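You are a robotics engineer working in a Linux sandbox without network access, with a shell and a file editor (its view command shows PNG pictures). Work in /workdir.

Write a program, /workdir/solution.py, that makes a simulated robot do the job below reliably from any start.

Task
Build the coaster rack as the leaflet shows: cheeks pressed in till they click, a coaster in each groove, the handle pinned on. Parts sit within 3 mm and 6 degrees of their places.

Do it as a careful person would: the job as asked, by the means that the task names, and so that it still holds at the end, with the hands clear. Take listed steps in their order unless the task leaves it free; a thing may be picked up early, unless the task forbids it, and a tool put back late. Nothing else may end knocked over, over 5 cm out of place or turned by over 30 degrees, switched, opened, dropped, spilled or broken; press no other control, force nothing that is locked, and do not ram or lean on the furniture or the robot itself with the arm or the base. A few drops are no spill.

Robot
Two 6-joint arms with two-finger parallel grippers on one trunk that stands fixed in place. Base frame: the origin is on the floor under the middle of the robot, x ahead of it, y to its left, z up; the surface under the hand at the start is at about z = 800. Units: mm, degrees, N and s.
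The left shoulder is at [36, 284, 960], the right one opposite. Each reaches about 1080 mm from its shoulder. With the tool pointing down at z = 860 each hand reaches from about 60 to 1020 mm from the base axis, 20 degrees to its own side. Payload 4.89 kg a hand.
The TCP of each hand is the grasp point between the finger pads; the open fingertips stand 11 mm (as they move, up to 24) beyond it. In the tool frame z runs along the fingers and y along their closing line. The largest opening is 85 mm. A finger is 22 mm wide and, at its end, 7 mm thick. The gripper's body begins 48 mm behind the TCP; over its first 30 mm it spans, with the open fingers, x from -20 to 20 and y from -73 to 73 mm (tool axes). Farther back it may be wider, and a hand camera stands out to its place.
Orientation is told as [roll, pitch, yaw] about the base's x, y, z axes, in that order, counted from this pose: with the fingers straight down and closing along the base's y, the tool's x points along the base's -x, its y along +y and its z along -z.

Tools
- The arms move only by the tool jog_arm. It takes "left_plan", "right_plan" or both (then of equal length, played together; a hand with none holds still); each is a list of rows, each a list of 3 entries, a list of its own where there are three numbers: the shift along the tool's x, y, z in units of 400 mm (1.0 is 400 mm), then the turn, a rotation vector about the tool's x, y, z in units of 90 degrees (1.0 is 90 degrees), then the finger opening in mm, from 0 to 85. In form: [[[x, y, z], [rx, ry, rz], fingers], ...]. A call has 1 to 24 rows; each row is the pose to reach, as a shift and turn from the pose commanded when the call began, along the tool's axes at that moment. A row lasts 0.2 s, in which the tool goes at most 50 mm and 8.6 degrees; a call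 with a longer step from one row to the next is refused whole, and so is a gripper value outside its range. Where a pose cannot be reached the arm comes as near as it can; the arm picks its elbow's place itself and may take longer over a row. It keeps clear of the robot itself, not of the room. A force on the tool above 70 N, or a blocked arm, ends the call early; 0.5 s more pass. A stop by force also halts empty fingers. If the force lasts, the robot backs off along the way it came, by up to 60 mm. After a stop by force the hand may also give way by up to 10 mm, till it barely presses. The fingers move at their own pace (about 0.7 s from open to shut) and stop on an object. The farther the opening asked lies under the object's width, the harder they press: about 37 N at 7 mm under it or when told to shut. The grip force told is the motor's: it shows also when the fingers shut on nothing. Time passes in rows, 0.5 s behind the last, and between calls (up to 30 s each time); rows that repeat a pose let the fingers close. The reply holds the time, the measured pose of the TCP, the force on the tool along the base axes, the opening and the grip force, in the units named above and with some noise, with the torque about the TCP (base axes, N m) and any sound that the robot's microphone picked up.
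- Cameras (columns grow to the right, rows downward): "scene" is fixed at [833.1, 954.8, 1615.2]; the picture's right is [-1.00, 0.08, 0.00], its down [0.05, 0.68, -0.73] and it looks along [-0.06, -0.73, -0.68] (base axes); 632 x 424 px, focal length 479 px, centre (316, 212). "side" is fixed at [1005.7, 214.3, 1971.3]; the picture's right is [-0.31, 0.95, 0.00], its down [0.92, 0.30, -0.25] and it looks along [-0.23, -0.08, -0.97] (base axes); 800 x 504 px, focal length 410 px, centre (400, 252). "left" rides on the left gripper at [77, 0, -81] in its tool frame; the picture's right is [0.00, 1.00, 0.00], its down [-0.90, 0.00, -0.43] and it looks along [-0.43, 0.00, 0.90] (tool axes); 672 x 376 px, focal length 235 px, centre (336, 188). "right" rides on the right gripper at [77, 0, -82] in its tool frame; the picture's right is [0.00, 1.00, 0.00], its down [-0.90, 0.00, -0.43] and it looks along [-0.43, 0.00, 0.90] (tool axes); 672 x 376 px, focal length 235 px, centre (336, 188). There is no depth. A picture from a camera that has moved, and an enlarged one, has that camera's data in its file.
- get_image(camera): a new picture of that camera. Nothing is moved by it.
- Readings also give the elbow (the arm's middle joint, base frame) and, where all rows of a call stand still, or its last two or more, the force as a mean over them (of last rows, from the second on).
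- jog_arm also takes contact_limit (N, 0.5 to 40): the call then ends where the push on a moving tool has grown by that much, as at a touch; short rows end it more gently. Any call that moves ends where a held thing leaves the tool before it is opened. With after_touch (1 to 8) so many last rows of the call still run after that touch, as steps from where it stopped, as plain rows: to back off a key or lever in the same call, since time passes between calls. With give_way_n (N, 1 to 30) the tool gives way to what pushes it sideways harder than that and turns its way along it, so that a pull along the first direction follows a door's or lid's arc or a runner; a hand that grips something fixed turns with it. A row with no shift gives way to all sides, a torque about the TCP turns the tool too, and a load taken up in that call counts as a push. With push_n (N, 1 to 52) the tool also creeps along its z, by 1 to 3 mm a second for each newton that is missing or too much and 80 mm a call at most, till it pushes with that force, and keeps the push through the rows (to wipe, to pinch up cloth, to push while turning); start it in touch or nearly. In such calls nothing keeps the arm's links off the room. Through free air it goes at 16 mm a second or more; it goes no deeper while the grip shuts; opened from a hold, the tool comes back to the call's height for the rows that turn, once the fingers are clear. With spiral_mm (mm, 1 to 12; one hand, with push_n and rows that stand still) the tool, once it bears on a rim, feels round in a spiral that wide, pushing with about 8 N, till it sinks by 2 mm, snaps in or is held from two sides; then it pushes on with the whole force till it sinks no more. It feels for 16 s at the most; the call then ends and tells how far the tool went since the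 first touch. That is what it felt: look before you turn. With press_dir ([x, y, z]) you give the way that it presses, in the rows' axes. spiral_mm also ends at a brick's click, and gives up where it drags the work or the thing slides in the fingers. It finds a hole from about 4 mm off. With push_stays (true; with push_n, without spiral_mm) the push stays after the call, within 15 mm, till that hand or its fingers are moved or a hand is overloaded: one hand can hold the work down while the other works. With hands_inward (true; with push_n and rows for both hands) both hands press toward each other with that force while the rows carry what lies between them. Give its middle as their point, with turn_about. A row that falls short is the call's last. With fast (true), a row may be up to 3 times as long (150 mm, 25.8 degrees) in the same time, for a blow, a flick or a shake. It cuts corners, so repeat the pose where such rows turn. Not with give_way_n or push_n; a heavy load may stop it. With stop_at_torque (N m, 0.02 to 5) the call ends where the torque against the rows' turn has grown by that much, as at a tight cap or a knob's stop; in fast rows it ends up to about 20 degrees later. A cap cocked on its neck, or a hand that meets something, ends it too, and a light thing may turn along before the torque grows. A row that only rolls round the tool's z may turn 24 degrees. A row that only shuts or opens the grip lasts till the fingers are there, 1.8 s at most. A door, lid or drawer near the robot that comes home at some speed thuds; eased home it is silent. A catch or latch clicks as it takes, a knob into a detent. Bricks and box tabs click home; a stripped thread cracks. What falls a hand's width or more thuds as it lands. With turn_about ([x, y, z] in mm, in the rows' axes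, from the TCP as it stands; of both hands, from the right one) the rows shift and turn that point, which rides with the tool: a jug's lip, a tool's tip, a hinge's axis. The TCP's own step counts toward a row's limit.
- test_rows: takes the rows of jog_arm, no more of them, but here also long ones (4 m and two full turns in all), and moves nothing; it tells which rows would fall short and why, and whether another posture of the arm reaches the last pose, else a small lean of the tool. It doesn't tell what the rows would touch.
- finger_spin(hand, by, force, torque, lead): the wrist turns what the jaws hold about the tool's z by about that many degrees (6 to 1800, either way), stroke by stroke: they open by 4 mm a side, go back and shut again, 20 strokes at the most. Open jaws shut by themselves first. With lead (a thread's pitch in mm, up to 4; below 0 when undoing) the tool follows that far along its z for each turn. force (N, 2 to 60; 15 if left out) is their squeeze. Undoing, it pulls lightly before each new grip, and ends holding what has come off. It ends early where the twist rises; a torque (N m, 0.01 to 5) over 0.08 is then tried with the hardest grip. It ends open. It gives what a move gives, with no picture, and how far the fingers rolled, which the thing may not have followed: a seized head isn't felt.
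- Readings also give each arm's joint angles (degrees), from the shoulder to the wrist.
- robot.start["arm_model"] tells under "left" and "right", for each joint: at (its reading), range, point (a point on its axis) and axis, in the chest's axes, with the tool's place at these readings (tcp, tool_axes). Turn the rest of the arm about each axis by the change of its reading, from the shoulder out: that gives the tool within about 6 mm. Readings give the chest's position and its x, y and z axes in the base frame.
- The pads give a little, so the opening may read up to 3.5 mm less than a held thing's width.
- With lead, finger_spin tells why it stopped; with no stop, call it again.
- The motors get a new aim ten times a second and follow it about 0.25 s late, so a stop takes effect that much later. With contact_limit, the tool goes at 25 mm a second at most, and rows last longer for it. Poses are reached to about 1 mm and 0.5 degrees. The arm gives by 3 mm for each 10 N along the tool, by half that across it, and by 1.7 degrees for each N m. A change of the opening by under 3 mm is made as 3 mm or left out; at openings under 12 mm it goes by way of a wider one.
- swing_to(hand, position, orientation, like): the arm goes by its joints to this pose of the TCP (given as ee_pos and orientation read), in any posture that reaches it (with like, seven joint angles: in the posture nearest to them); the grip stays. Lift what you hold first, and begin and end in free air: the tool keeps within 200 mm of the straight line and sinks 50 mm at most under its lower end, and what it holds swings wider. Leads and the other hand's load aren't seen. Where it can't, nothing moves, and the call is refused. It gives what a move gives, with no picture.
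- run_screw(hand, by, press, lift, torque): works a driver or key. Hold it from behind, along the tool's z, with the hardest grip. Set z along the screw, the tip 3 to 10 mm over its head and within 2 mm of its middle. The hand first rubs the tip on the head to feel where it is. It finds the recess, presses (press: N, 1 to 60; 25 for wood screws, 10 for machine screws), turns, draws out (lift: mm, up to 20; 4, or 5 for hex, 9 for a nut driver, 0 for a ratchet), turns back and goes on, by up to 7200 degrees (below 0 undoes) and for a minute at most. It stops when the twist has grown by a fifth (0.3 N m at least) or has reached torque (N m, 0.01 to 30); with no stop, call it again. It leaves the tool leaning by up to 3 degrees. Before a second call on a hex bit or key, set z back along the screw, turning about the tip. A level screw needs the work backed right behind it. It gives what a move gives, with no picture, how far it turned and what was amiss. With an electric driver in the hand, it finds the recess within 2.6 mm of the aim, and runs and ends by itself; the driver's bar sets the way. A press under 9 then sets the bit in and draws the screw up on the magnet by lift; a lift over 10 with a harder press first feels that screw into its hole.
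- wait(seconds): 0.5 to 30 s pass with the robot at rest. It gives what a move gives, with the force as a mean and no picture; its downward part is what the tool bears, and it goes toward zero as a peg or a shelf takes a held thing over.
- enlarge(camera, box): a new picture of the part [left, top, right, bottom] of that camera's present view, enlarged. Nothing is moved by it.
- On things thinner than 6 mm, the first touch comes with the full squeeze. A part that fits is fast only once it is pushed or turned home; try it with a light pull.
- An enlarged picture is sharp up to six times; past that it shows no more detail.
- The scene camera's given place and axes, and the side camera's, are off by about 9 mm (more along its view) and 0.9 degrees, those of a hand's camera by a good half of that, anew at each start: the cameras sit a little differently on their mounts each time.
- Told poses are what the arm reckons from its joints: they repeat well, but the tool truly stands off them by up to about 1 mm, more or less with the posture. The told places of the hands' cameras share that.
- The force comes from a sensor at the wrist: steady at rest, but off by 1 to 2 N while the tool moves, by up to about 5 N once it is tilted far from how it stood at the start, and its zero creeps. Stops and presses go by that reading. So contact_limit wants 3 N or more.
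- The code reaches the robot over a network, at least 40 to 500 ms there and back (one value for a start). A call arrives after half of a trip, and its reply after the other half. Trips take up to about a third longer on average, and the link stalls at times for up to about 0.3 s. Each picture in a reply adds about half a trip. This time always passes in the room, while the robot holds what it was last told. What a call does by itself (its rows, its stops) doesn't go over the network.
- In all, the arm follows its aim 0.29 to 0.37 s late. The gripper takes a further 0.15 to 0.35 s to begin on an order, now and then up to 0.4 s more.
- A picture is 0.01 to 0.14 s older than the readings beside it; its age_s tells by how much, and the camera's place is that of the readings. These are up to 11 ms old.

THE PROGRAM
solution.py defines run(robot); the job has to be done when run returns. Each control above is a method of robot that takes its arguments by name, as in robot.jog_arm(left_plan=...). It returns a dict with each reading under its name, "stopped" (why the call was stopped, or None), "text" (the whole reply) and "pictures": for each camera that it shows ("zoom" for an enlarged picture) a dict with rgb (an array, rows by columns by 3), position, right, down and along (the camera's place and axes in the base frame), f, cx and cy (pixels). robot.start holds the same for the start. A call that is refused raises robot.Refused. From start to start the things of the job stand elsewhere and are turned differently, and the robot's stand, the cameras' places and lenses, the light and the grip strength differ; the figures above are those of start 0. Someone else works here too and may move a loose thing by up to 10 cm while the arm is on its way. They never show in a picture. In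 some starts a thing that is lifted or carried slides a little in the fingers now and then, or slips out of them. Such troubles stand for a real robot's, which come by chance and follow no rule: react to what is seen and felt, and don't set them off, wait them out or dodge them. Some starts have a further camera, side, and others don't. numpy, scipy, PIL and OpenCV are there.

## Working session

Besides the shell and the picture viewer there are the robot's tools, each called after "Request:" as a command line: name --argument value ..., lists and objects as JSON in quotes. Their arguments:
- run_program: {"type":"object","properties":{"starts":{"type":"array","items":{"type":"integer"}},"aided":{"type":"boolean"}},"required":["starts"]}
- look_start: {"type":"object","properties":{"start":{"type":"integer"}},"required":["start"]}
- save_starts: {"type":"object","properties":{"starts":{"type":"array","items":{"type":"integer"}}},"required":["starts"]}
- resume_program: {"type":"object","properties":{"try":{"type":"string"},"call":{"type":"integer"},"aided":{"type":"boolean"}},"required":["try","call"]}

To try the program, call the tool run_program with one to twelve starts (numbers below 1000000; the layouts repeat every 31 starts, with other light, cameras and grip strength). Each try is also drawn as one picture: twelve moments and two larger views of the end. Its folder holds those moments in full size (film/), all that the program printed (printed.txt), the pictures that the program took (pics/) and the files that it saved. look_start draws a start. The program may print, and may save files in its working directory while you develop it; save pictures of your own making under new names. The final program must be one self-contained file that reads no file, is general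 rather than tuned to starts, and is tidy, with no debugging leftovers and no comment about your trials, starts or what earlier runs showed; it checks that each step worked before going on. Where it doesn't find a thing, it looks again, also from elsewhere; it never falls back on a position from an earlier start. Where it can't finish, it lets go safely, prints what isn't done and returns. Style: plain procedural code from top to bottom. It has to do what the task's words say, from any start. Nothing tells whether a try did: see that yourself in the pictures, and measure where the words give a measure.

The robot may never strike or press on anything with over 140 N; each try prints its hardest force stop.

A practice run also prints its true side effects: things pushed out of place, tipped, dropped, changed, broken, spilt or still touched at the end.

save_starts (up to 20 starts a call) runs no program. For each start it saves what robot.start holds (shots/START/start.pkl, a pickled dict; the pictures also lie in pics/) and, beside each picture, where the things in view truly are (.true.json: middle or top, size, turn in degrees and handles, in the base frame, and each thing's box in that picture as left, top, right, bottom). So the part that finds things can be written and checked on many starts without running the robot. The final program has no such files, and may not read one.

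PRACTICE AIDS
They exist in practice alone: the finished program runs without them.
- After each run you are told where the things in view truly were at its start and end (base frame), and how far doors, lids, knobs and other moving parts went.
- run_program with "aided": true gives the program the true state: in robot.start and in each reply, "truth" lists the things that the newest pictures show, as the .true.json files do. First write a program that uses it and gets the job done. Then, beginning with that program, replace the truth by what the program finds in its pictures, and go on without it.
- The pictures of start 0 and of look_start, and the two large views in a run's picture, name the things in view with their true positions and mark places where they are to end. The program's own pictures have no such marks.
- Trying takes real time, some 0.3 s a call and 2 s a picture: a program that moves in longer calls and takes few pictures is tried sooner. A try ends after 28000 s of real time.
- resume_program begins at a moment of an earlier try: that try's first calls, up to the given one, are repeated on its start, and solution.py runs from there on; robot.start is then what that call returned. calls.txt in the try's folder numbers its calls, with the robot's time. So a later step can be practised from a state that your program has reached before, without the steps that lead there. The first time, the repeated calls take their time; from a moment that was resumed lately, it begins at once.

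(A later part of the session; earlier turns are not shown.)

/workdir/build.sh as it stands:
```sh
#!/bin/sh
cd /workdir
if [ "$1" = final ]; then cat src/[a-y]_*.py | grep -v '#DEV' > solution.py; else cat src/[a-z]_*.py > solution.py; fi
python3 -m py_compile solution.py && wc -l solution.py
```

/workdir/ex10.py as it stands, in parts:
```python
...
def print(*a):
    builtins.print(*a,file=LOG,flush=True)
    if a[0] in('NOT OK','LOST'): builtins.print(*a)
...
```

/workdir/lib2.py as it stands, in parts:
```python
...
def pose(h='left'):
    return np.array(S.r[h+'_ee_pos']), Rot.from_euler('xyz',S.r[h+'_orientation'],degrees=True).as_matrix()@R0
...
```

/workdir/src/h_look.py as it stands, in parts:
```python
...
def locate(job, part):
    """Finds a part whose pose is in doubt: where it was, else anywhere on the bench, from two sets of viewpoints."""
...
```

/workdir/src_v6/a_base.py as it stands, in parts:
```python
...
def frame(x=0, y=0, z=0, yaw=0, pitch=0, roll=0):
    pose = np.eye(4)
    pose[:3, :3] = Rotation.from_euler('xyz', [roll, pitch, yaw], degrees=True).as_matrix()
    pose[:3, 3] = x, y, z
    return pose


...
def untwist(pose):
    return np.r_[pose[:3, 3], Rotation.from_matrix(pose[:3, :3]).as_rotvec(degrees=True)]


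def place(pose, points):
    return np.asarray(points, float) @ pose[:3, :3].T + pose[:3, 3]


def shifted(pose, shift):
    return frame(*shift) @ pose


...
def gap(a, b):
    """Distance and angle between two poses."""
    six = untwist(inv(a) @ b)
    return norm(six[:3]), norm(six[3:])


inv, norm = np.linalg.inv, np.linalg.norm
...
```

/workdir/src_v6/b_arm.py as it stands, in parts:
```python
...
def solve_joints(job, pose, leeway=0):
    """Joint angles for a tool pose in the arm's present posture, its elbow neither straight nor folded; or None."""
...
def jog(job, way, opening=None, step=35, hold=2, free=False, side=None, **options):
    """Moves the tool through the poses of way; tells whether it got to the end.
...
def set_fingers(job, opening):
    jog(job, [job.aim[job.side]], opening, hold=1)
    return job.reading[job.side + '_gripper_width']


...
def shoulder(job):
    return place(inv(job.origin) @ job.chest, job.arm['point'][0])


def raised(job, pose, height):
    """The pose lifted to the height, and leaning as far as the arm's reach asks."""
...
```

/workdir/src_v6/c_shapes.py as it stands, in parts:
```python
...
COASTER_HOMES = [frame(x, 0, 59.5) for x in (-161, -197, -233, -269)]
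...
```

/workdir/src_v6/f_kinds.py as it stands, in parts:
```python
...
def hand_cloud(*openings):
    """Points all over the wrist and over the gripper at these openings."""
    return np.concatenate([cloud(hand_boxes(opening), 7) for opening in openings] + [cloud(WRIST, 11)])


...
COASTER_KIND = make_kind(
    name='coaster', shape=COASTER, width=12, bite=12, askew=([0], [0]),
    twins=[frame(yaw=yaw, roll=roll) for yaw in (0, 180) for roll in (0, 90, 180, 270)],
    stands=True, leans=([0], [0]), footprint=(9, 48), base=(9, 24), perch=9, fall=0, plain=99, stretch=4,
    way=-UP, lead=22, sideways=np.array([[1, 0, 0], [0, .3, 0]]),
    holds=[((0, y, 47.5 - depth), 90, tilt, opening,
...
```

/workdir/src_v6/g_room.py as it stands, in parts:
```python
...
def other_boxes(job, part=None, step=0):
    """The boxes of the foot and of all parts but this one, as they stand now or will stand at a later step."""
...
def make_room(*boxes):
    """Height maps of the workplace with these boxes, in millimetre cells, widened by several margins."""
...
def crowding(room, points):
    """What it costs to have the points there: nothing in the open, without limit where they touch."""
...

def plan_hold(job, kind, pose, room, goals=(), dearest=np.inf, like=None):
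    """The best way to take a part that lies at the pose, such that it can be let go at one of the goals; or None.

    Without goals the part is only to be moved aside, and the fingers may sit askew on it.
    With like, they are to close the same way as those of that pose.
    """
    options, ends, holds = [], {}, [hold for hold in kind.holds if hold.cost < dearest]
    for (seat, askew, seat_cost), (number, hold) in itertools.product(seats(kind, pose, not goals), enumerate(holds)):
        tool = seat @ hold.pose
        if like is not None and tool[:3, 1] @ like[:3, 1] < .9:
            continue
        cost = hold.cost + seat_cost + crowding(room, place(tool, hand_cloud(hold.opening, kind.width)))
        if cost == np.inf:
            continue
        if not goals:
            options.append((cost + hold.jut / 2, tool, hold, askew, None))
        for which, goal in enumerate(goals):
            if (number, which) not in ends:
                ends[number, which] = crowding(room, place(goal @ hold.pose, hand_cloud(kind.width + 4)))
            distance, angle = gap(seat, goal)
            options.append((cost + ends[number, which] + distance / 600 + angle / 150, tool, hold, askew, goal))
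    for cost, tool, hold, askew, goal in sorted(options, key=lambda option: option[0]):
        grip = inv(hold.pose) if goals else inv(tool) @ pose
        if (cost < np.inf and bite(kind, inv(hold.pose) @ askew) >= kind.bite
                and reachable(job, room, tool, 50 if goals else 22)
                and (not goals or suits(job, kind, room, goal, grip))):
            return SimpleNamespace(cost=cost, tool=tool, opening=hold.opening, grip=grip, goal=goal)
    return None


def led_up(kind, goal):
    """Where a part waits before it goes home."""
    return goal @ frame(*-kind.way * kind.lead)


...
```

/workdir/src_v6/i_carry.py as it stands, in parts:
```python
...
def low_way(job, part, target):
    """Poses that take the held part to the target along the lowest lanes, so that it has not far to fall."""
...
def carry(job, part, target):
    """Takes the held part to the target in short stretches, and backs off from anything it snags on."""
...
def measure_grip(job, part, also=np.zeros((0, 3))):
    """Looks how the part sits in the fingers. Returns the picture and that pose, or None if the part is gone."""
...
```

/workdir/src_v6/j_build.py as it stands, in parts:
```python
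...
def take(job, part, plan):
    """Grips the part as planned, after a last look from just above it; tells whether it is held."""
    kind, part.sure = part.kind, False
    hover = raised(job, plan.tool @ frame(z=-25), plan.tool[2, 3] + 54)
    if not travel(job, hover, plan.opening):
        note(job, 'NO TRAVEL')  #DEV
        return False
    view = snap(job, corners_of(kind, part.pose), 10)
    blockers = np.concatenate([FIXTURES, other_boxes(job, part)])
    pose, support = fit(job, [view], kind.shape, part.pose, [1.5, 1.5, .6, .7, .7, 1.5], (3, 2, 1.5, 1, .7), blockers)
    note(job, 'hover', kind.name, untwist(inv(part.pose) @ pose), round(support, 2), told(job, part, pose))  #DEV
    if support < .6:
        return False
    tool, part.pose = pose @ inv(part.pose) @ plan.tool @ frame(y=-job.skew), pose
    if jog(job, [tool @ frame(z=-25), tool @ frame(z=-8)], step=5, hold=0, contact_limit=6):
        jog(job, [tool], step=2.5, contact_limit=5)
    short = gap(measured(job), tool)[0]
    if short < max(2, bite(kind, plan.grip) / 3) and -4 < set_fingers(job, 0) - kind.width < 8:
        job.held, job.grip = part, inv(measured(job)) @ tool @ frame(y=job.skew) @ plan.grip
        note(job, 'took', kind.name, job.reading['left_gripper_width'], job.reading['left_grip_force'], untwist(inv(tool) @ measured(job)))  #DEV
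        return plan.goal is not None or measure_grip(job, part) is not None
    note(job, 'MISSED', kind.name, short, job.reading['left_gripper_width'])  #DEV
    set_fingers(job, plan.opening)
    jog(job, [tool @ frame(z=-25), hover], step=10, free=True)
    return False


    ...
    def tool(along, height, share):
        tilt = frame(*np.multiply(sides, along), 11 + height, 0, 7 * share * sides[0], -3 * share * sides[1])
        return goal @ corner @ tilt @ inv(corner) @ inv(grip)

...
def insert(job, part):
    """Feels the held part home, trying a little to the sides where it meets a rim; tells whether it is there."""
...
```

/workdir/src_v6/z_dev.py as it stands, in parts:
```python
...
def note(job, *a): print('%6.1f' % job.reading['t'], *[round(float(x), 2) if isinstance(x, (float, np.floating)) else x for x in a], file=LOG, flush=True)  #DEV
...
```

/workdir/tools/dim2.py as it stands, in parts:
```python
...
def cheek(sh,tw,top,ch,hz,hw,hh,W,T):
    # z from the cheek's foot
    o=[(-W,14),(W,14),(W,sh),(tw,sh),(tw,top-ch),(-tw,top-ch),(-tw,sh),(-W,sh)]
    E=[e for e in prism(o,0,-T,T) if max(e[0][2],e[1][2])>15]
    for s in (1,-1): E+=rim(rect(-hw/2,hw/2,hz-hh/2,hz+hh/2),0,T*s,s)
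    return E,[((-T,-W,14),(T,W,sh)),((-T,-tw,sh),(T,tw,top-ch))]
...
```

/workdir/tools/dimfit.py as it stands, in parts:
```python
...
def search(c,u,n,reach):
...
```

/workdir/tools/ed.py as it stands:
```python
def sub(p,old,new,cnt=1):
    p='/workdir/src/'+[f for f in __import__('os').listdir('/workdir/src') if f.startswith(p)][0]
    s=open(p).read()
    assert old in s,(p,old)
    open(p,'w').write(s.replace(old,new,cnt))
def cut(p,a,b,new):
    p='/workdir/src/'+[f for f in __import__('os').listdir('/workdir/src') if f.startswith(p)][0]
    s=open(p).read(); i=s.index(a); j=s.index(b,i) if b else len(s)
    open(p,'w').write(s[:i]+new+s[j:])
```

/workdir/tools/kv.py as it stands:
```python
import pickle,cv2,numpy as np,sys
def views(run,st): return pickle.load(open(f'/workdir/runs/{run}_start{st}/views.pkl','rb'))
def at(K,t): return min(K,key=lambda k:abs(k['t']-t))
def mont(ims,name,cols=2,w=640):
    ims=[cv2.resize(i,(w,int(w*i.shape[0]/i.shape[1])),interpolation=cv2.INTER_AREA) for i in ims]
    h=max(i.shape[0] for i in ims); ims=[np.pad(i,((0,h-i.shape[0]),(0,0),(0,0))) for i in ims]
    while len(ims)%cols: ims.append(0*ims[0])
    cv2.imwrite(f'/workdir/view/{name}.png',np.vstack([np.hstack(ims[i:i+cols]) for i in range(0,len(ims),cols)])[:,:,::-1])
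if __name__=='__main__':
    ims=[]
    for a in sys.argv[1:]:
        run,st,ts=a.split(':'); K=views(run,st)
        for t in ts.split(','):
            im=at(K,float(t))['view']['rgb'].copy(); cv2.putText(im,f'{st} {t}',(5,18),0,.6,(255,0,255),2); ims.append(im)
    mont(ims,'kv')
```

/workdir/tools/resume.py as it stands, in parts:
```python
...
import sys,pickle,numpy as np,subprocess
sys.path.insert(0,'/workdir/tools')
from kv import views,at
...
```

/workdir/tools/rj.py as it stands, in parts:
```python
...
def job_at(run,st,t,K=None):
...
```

```bash
cd /workdir; awk '$1<470' runs/051_start1268/log.txt | cut -c1-200; tail -1 runs/051_start1268/log.txt
```

```text
 381.8 LOST coaster @[-188.6  -27.1  161.9] y-0 t0 TRUE d[   2.9    1.3 -103. ] y0 t17
 387.5 colours coaster [(array([-177.,  -23.,   -6.]), 0.7), (array([-179.,    7.,  168.]), 0.39)]
 387.5 closely coaster @[-178.3  -24.5   73.9] y-1 t7 TRUE d[ -7.4  -1.4 -15. ] y0 t17 0.35
 387.5 leaning? coaster @[-184.9  -25.6   58.7] y-0 t17 TRUE d[-0.8 -0.2  0.2] y0 t17 0.82
 387.5 plan coaster (7.4, array([  -0. ,   -0. ,   38.5, -127.3,  127.3,    0. ]), 20, 15.0)
 391.8 hover coaster [-0.1 -0.4 -0.3 -0.   0.4  0.1] 0.86 @[-185.   -26.    58.5] y-0 t17 TRUE d[-0.7  0.2  0.4] y0 t17
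 395.4 stop stopped in row 10 : the force on the tool changed by as muc [0.9, -0.8, -0.1]
 395.4 MISSED coaster 20.0 20.0
 406.3 colours coaster [(array([-181.,  -22.,  180.]), 0.65), (array([-181.,   10.,  180.]), 0.37)]
 406.3 closely coaster @[-185.1  -25.9   58.6] y-0 t17 TRUE d[-1.3 -0.7  0.3] y0 t17 0.84
 406.3 plan coaster (6.2, array([  -0. ,   -0. ,   38.5, -127.3,  127.3,    0. ]), 20, 15.0)
 410.1 hover coaster [ 0.1 -0.4 -0.3  0.   0.3  0.1] 0.9 @[-185.1  -26.2   58.3] y-0 t17 TRUE d[-1.3 -0.3  0.7] y0 t17
 418.2 took coaster 12.0 36.0 [ 0.6  0.5 -0.2 -0.2 -0.1 -0.1]
 418.2 way coaster [[-185, -26, 81], [-161, -28, 80], [-105, -28, 218], [-49, -28, 170], [7, -28, 86], [15, -28, 86]]
 423.9 grip coaster [-0.  -0.6  0.3 -0.4  0.1  0. ] 0.9 @[-184.5  -23.8   80.8] y-0 t0 TRUE d[-1.9  0.1  0.1] y0 t0
 454.9 grip coaster [-0.4 -0.5  0.3 -0.3  0.1  0.1] 0.89 @[ 14.8 -27.1  86.4] y-0 t0 TRUE d[-1.8 -0.7  0.6] y0 t0
 456.7 grip coaster [-0.4 -0.5  0.2 -0.3  0.2  0.1] 0.9 @[ 14.7 -27.1  86.4] y-0 t0 TRUE d[-1.7 -0.6  0.5] y0 t0
 456.7 rack [ 0.4 -0.1  0.2] 0.81
 463.5 stop stopped in row 10 : the force on the tool changed by as muc [0.9, -0.4, 1.8]
 463.5 fed coaster (0, 0) short -0.3 [-0.1  0.6  0.3  0.3 -0.2 -0.2] [0.9, -0.4, 1.8]
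 463.5 rack [ 0.5 -0.1  0. ] 0.78
 463.5 placed coaster [-0.2  0.3 -0.1  0.2 -0.3  0.2] 0.87 @[ 14.8 -27.7  64.4] y0 t0 TRUE d[-1.2 -0.7  0.5] y0 t0
 468.2 rack [ 0.4 -0.4  0.2] 0.85
 468.2 placed coaster [ 0.1  0.5 -0.3  0.   0.   0.2] 0.92 @[ 15.1 -27.5  64.2] y0 t0 TRUE d[-0.7 -0.2 -0.2] y0 t0
 468.2 plan coaster (13.2, array([  -0. ,  -47.9,   40.9, -112.2,  112.2,   26.9]), 20, -15.0)
 834.3 VERDICT ok [0.2, 0.2, 1.0, 0.9, 0.7, 0.6, 0.0, 1.1, 1.3]
```

```bash
cd /workdir; python3 - <<'E'
import glob,re,ast,collections
C=collections.Counter(); ex=collections.defaultdict(list)
for f in sorted(glob.glob('runs/04[15]_*/log.txt')):
    seen=[]
    for l in open(f):
        m=re.match(r'\s*([\d.]+) way (coaster|cheek) (.*)',l)
        if m:
            w=ast.literal_eval(m[3]); key=(m[2],w[-1][0]); hi=max(p[2] for p in w)
            if key in seen: continue
            seen.append(key)
            C[key,hi>(130 if m[2]=='coaster' else 150)]+=1
            if hi>130 and m[2]=='coaster': ex[key].append((f[5:17],w))
for k in sorted(C): print(k,C[k])
for k in ex:
    for e in ex[k][:2]: print(k,e)
E
grep -h "slid?" runs/04[15]_*/log.txt | wc -l; for f in runs/04[15]_*/log.txt; do awk -v f=$f '/slid\?/{split($0,a,/[][]/); n=split(a[2],b," "); if (b[3]>6 || b[3]<-6) print f, $1, b[3], $0}' $f | cut -c1-170 | head -3; done | head -30
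```

```text
(('cheek', -79), False) 24
(('cheek', 79), False) 24
(('coaster', -240), False) 8
(('coaster', -45), False) 24
(('coaster', -15), False) 24
(('coaster', 15), False) 19
(('coaster', 15), True) 5
(('coaster', 45), False) 24
('coaster', 15) ('041_start223', [[-233, 0, 81], [-173, -28, 81], [-117, -28, 151], [-61, -28, 220], [-5, -28, 87], [15, -28, 86]])
('coaster', 15) ('041_start224', [[-233, 0, 81], [-173, -8, 81], [-129, -28, 113], [-73, -28, 220], [-17, -28, 108], [15, -28, 86]])
5
runs/041_start225/log.txt 316.8 12.  316.8 slid? [ 5.1  0.  12.  -1.   0.9  0.1] 0.86 @[-196.9   -3.2   67.6] y-0 t1 TRUE d[ 1.3 -1.7  0.3] y0 t1
runs/041_start226/log.txt 320.0 15.4  320.0 slid? [ 9.9  0.2 15.4 -0.5  0.2  0.3] 0.87 @[-195.1   12.1   63. ] y-0 t1 TRUE d[-1.2 -2.3  0.7] y0 t1
```

```bash
cd /workdir; cat > /tmp/e.py <<'E'
import sys; sys.path.insert(0,'/workdir/tools')
from ed import *
sub('j_','''    hover = raised(job, plan.tool @ frame(z=-25), plan.tool[2, 3] + 54)
''','''    leans = kind.stands and abs(plan.tool[2, 1]) > .1
    back = frame(z=-40 if leans else -25)
    hover = raised(job, plan.tool @ back, plan.tool[2, 3] + 54)
''')
sub('j_','''    if jog(job, [tool @ frame(z=-25), tool @ frame(z=-8)], step=5''','''    if jog(job, [tool @ back, tool @ frame(z=-8)], step=5''')
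sub('j_','''    jog(job, [tool @ frame(z=-25), hover], step=10, free=True)''','''    jog(job, [tool @ back, hover], step=10, free=True)''')
E
python3 /tmp/e.py
cat > /tmp/body.py <<'E'
        part=job.parts[4]; job.held=None; part.sure=False
        for target in (frame(-200,-10,125), frame(-158,-35,110), frame(-175,-5,84), frame(-230,-45,90), frame(-122,-28,72), frame(-165,10,140)):
            note(job,'=== TEST',untwist(target))
            for _ in range(5):
                if job.held: break
                if not part.sure: locate(job,part)
                plan=plan_hold(job,part.kind,part.pose,make_room(other_boxes(job,part)),part.goals)
                note(job,'plan',plan and plan.cost)
                if plan is None: return
                part.goal=plan.goal; take(job,part,plan)
            if not job.held: return
            if not carry(job,part,target): carry(job,part,target)
            set_fingers(job,17); set_fingers(job,0); measure_grip(job,part)
            if job.held: note(job,'still held')
        return
E
python3 tools/resume.py 049 1268 357.8 /tmp/body.py; sed -n 188,193p runs/049_start1268/calls.txt
```

```text
1670 solution.py
188 347.3 s enlarge
189 349.5 s jog_arm
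190 352.0 s jog_arm
191 352.4 s enlarge
192 354.3 s jog_arm
193 357.8 s jog_arm
```

Request:
resume_program --try "049_start1268" --call 191 --aided true

```text
start 1268: the program ran to its end; ended at 461 s after 41 calls; force stops 0; side effects: none; picture: runs/052_start1268/film.png
truly, at the start (base frame, mm): oiled coaster middle [911.0, 141.0, 859.0], turned -135.0 degrees; oiled coaster middle [886.0, 115.0, 859.0], turned -135.0 degrees; oiled coaster middle [861.0, 90.0, 859.0], turned -135.0 degrees; oiled coaster middle [835.0, 65.0, 859.0], turned -135.0 degrees; tusk pin middle [547.0, -200.0, 816.0], turned -44.0 degrees; tusk pin middle [516.0, -309.0, 807.0], turned -53.0 degrees; rack handle middle [761.0, -127.0, 822.0], turned 42.0 degrees; rack cheek middle [611.0, -160.0, 884.0], turned -135.0 degrees; rack cheek middle [577.0, -194.0, 884.0], turned -135.0 degrees; clamp pad middle [667.0, -361.0, 830.0], slid to -0.0 (shut 0.0, open 30.0); rack foot middle [701.0, -30.0, 819.0], turned -135.0 degrees; clear acrylic offcut middle [417.0, -493.0, 755.0], turned -153.0 degrees; rack kit board middle [721.0, -49.0, 811.0], turned -135.0 degrees; short grey plastic strip middle [461.0, -557.0, 808.0], turned -135.0 degrees; black suction head middle [642.0, -564.0, 885.0], turned -135.0 degrees
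truly, at the end (base frame, mm): oiled coaster middle [922.0, 151.0, 859.0], turned -135.0 degrees; oiled coaster middle [880.0, 121.0, 842.0], turned -135.0 degrees; oiled coaster middle [732.0, 2.0, 864.0], turned -135.0 degrees; oiled coaster middle [669.0, -62.0, 864.0], turned -135.0 degrees; tusk pin middle [546.0, -200.0, 816.0], turned -44.0 degrees; tusk pin middle [516.0, -309.0, 807.0], turned -53.0 degrees; rack handle middle [761.0, -127.0, 822.0], turned 42.0 degrees; rack cheek middle [757.0, 26.0, 890.0], turned -135.0 degrees; rack cheek middle [645.0, -86.0, 890.0], turned -135.0 degrees; rack foot middle [701.0, -30.0, 819.0], turned -135.0 degrees; rack kit board middle [721.0, -49.0, 811.0], turned -135.0 degrees; pine blank middle [968.0, -123.0, 834.0], turned -133.0 degrees; pine blank middle [968.0, -123.0, 822.0], turned -133.0 degrees; press platen middle [819.0, -385.0, 946.0], slid to -0.0 (shut 0.0, open 70.0); pine blank middle [968.0, -123.0, 810.0], turned -135.0 degrees; blue parts box middle [1008.0, -81.0, 822.0], turned -135.0 degrees
truly, parts that move: clamp pad slides from 0 (shut) to 30 (open) mm: -0 at the start, -0 to -0 on the way, -0 at the end; press platen slides from 0 (shut) to 70 (open) mm: -0 at the start, -0 to -0 on the way, -0 at the end; fittings drawer slides from 0 (shut) to 340 (open) mm: 0 at the start, 0 to 0 on the way, 0 at the end; transfer pusher slides from 0 (shut) to 122 (open) mm: -0 at the start, -0 to -0 on the way, -0 at the end
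```

```bash
cd /workdir; cut -c1-200 runs/052_start1268/log.txt; python3 - <<'E'
import sys; sys.path.insert(0,'/workdir/tools')
from kv import *
K=views('052',1268); print([round(k['t']) for k in K])
mont([k['view']['rgb'] for k in K[-4:]],'kv')
E
```

```text
 354.1 === TEST [-200.  -10.  125.    0.    0.    0.]
 361.7 colours coaster [(array([-267.,    2.,    0.]), 0.3), (array([-227.,   14.,    6.]), 0.29)]
 361.7 closely coaster @[-233.4   -0.1   59.1] y0 t0 TRUE d[-1.2  0.3 -0.2] y0 t0 0.78
 361.7 plan 6.12
 365.3 hover coaster [-0.1  0.1  0.6  0.  -0.1 -0.1] 0.92 @[-233.4    0.    59.7] y-0 t0 TRUE d[-1.1  0.2 -0.8] y0 t0
 373.2 took coaster 12.0 35.6 [0.1 0.1 0.1 0.1 0.2 0.3]
 373.2 way coaster [[-233, 0, 81], [-200, -10, 125]]
 383.6 stop stopped in row 4 : the held thing left the tool; the comman [0.8, -0.6, 0.7]
 383.6 SNAG False [  1.2   0.6  -0.2 -13.3] [-200.1   -9.5  124.4]
 383.6 LOST coaster @[-200.1   -9.5  124.4] y-0 t0 TRUE d[-32.3   2.  -77.5] y1 t55
 383.6 way coaster [[-200, -9, 124], [-200, -10, 125]]
 390.4 LOST coaster @[-200.1   -9.6  125.3] y-0 t0 TRUE d[-34.4   1.3 -83.4] y0 t64
 390.4 === TEST [-158.  -35.  110.    0.    0.    0.]
 397.8 colours coaster [(array([-224.,  -22.,  132.]), 0.63), (array([-236.,  -50.,   96.]), 0.45)]
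 397.8 closely coaster @[-201.7   -9.3   76.6] y-1 t3 TRUE d[-32.8   1.1 -34.6] y0 t64 0.38
 397.8 leaning? coaster @[-246.9   -5.    35.1] y1 t32 TRUE d[12.3 -3.2  6.9] y0 t64 0.52
 428.3 colours coaster [(array([-302.,    5.,  168.]), 0.68), (array([-240.,   -9.,  180.]), 0.67)]
 439.7 colours coaster [(array([-286.,    3.,  180.]), 0.6), (array([-268.,  -33., -132.]), 0.45)]
 439.7 closely coaster @[-285.5    5.9   68.5] y-180 t2 TRUE d[ 0.1 -5.7 -9.5] y0 t21 0.4
 439.7 leaning? coaster @[-284.4    0.9   58.5] y-179 t20 TRUE d[-1.1 -0.7  0.4] y0 t21 0.77
 439.7 plan None
 460.2 VERDICT BAD [0.2, 0.2, 1.0, 29.6, 30.3, 0.6, 160.6, 340.1, 194.9]
[358, 362, 365, 395, 398, 418, 422, 425, 428, 435, 440]
```

View /workdir/view/kv.png

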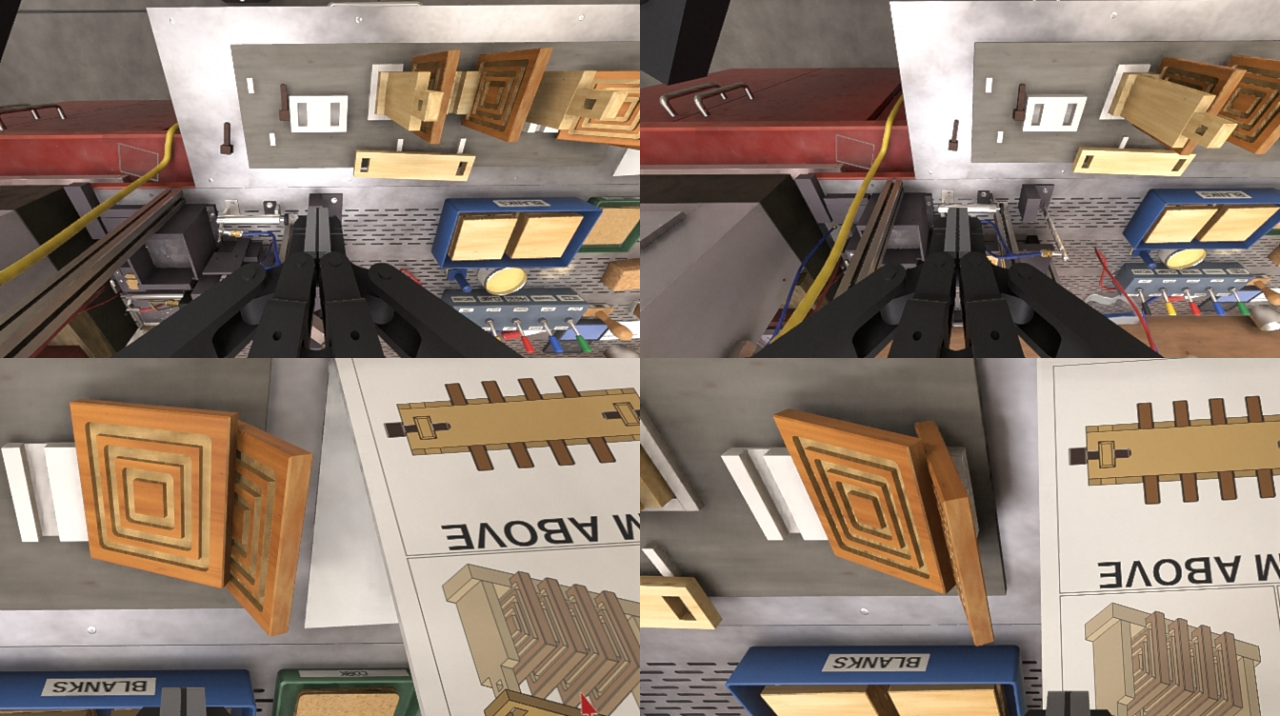

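```bash
cd /workdir; cat > /tmp/t3.py <<'E'
exec(open('/workdir/tools/rj.py').read())
import re,ast
def cases():
    for f in sorted(glob.glob('/workdir/runs/04[159]_*/log.txt')):
        run,st=re.search(r'(\d+)_start(\d+)',f).groups(); last=None; seen=set()
        for l in open(f):
            if ' hover coaster' in l: last=float(l.split()[0])
            m=re.match(r'\s*([\d.]+) way coaster (.*)',l)
            if m:
                w=ast.literal_eval(m[2])
                if w[-1][0] not in seen and max(p[2] for p in w)>130: yield run,int(st),last
                seen.add(w[-1][0])
for run,st,t in cases():
    job=job_at(run,st,t); part=job.parts[4]; part.pose=COASTER_HOMES[2]
    plan=plan_hold(job,part.kind,part.pose,make_room(other_boxes(job,part)),part.goals)
    job.aim['left']=plan.tool; job.grip=plan.grip; job.held=part
    sh=shoulder(job); print(run,st,t,'shoulder',sh.round(),'grip',untwist(inv(plan.grip)),[p.pose[:3,3].round().tolist() for p in job.parts[6:]])
    for x,y in ((-233,0),(-155,92),(-80,92),(15,68),(-80,-100)):
        T=frame(x,y,86)@inv(plan.grip); print('    ',x,y,round(norm(place(T,[0,0,-242])-sh)), solve_joints(job,T,0) is not None, end=';')
    print()
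    way=low_way(job,part,led_up(part.kind,plan.goal)); print('    ',[p[:3,3].round().astype(int).tolist() for p in way[::10]])
E
python3 /tmp/t3.py
```

```text
041 223 330.4 shoulder [ 136. -801.  160.] grip [  -0.    -0.    38.5 -127.3  127.3    0. ] [[-40.0, 70.0, 22.0], [151.0, 65.0, 18.0], [275.0, -17.0, 18.0]]
     -233 0 906 True;     -155 92 961 False;     -80 92 941 False;     15 68 901 True;     -80 -100 762 True;
     [[-233, 0, 80], [-201, -28, 80], [-161, -28, 80], [-121, -28, 112], [-81, -28, 220], [-41, -28, 170], [-1, -28, 86]]
041 224 318.9 shoulder [  86. -799.  160.] grip [  -0.    -0.    38.5 -127.3  127.3    0. ] [[6.0, 84.0, 22.0], [287.0, -88.0, 18.0], [367.0, 76.0, 8.0]]
     -233 0 885 True;     -155 92 946 False;     -80 92 930 False;     15 68 894 True;     -80 -100 748 True;
     [[-233, 0, 80], [-201, -28, 80], [-161, -28, 80], [-121, -28, 112], [-81, -28, 220], [-41, -28, 170], [-1, -28, 86]]
041 84 376.4 shoulder [ 135. -798.  161.] grip [  -0.    -0.    38.5 -127.3  127.3    0. ] [[-25.0, 78.0, 22.0], [110.0, 75.0, 18.0], [261.0, -10.0, 18.0]]
     -233 0 902 True;     -155 92 958 False;     -80 92 938 False;     15 68 898 True;     -80 -100 758 True;
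     [[-233, 0, 80], [-201, -28, 80], [-161, -28, 80], [-121, -28, 112], [-81, -28, 220], [-41, -28, 170], [-1, -28, 86]]
045 233 357.0 shoulder [ 136. -800.  160.] grip [  -0.    -0.    38.5 -127.3  127.3    0. ] [[-40.0, 70.0, 22.0], [287.0, -69.0, 18.0], [371.0, 31.0, 10.0]]
     -233 0 905 True;     -155 92 961 False;     -80 92 941 False;     15 68 900 True;     -80 -100 761 True;
     [[-233, 0, 80], [-201, -28, 80], [-161, -28, 80], [-121, -28, 112], [-81, -28, 220], [-41, -28, 170], [-1, -28, 86]]
045 239 315.7 shoulder [ 134. -799.  160.] grip [  -0.    -0.    38.5 -127.3  127.3    0. ] [[-25.0, 78.0, 22.0], [261.0, -10.0, 18.0], [110.0, 75.0, 18.0]]
     -233 0 904 True;     -155 92 960 False;     -80 92 940 False;     15 68 899 True;     -80 -100 760 True;
     [[-233, 0, 80], [-201, -28, 80], [-161, -28, 80], [-121, -28, 112], [-81, -28, 220], [-41, -28, 170], [-1, -28, 86]]
049 1268 357.8 shoulder [ 135. -799.  160.] grip [  -0.    -0.    38.5 -127.3  127.3    0. ] [[27.0, 83.0, 22.0], [230.0, 1.0, 18.0], [331.0, 56.0, 9.0]]
     -233 0 904 True;     -155 92 960 False;     -80 92 940 False;     15 68 899 True;     -80 -100 760 True;
     [[-233, 0, 80], [-201, -24, 80], [-161, -28, 80], [-121, -28, 112], [-81, -28, 220], [-41, -28, 170], [-1, -28, 86]]
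```

```bash
cd /workdir; cat > /tmp/e.py <<'E'
import sys; sys.path.insert(0,'/workdir/tools')
from ed import *
sub('g_','''def plan_hold(job, kind''','''def stretching(job, kind, pose, goal, hold):
    """What it costs to reach, with this hold, the low lane behind the rack by which a coaster gets round a cheek."""
    if kind is not COASTER_KIND or pose[0, 3] > -95:
        return 0
    wrist = place(shifted(goal, ((pose - goal)[0, 3] / 2, 120, 22)) @ hold.pose, [0, 0, -242])
    return max(0, norm(wrist - shoulder(job)) - 870) / 8


def plan_hold(job, kind''')
sub('g_','''                ends[number, which] = crowding(room, place(goal @ hold.pose, hand_cloud(kind.width + 4)))
''','''                ends[number, which] = (crowding(room, place(goal @ hold.pose, hand_cloud(kind.width + 4)))
                                       + stretching(job, kind, pose, goal, hold))
''')
E
python3 /tmp/e.py
cat > /tmp/t4.py <<'E'
exec(open('/workdir/tools/rj.py').read())
import re,ast
real=stretching
done=set()
for f in sorted(glob.glob('/workdir/runs/04[159]_*/log.txt')):
    run,st=re.search(r'(\d+)_start(\d+)',f).groups()
    if int(st)%31 in done: continue
    done.add(int(st)%31)
    K=views(run,int(st)); out=[]
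    for step in (2,3,4,5):
        ks=[k for k in K if k['done'][step-1] and not k['done'][step] and k['held'] is None and gap(k['poses'][step],COASTER_HOMES[step-2])[0]<3]
        if not ks: continue
        job=job_at(run,int(st),ks[0]['t'],K); part=job.parts[step]; res=[]
        for stretching in (lambda *a:0, real):
            plan=plan_hold(job,part.kind,part.pose,make_room(other_boxes(job,part)),part.goals)
            if plan is None: res.append('none'); continue
            h=inv(plan.grip); tilt=np.degrees(np.arcsin(h[1,2])); tip=place(h,[0,0,24])
            if res and np.allclose(h,h0): break
            h0=h
            job.aim['left']=plan.tool; job.grip=plan.grip; job.held=part
            job.reading['left_joint angles']=solve_joints(job,plan.tool,3)
            way=np.array([p[:3,3] for p in low_way(job,part,led_up(part.kind,plan.goal))])
            res.append('y%.0f d%.0f t%.0f o%.0f|z%.0f y%.0f..%.0f'%(tip[1],47.5-tip[2],tilt,plan.opening,way[:,2].max(),way[:,1].min(),way[:,1].max()))
        out.append(' -> '.join(res) if len(res)>1 else '=')
    print(int(st)%31,shoulder(job).round(),' ; '.join(out),flush=True)
E
python3 /tmp/t4.py
```

```text
26 [ 184. -750.  159.] = ; = ; y0 d33 t0 o20|z86 y-28..92 -> y0 d33 t14 o20|z86 y-28..92 ; =
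4 [ 235. -750.  160.] = ; = ; y0 d33 t0 o20|z86 y-28..84 -> y0 d33 t14 o20|z86 y-28..92 ; =
5 [ 105. -386.  161.] = ; = ; = ; none -> none
6 [ 136. -801.  160.] = ; = ; y0 d33 t0 o20|z220 y-28..0 -> y0 d33 t20 o20|z98 y-28..92 ; =
7 [  86. -799.  160.] = ; = ; y0 d33 t0 o20|z220 y-28..0 -> y0 d33 t14 o20|z86 y-28..92 ; =
8 [   6. -386.  161.] = ; = ; = ; none -> none
9 [ 186. -800.  161.] = ; = ; y0 d33 t8 o20|z86 y-28..84 -> y0 d33 t20 o20|z98 y-28..92 ; =
10 [ 105. -385.  160.] = ; = ; = ; none -> none
11 [ 105. -384.  161.] = ; = ; = ; none -> none
12 [ 136. -750.  161.] = ; = ; y0 d33 t0 o20|z86 y-28..92 -> y0 d33 t8 o20|z86 y-28..92 ; =
13 [ 185. -750.  161.] = ; = ; y0 d33 t0 o20|z86 y-28..92 -> y0 d33 t14 o20|z86 y-28..92 ; =
22 [ 135. -798.  161.] = ; = ; y0 d33 t0 o20|z220 y-28..0 -> y0 d33 t20 o20|z98 y-28..92 ; =
14 [ 186. -799.  160.] = ; = ; y0 d33 t8 o20|z101 y-28..84 -> y0 d33 t20 o20|z98 y-28..92 ; =
15 [ 135. -750.  160.] = ; = ; y0 d33 t0 o20|z86 y-28..92 -> y0 d33 t8 o20|z86 y-28..92 ; =
16 [ 136. -800.  160.] = ; = ; y0 d33 t0 o20|z220 y-28..0 -> y0 d33 t20 o20|z98 y-28..92 ; =
17 [ 185. -799.  160.] = ; = ; y0 d33 t8 o20|z86 y-28..84 -> y0 d33 t20 o20|z98 y-28..92 ; =
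18 [  54. -335.  160.] = ; = ; = ; none -> none
19 [ 135. -750.  160.] = ; = ; y0 d33 t0 o20|z86 y-28..92 -> y0 d33 t8 o20|z86 y-28..92 ; =
20 [  55. -385.  160.] = ; = ; = ; none -> none
21 [ 105. -384.  161.] = ; = ; = ; none -> none
23 [ 235. -749.  161.] = ; = ; y0 d33 t0 o20|z86 y-28..84 -> y0 d33 t14 o20|z86 y-28..92 ; =
24 [ 104. -384.  160.] = ; = ; = ; none -> none
25 [ 136. -750.  161.] = ; = ; y0 d33 t0 o20|z91 y-28..92 -> y0 d33 t8 o20|z91 y-28..92 ; =
28 [ 135. -799.  160.] = ; = ; y0 d33 t0 o20|z220 y-28..0 -> y0 d33 t20 o20|z98 y-28..92 ; =
```

```bash
cd /workdir; ./build.sh; cat src/[a-y]_*.py | grep -v '#DEV' | awk 'length>120'
```

```text
1679 solution.py
```

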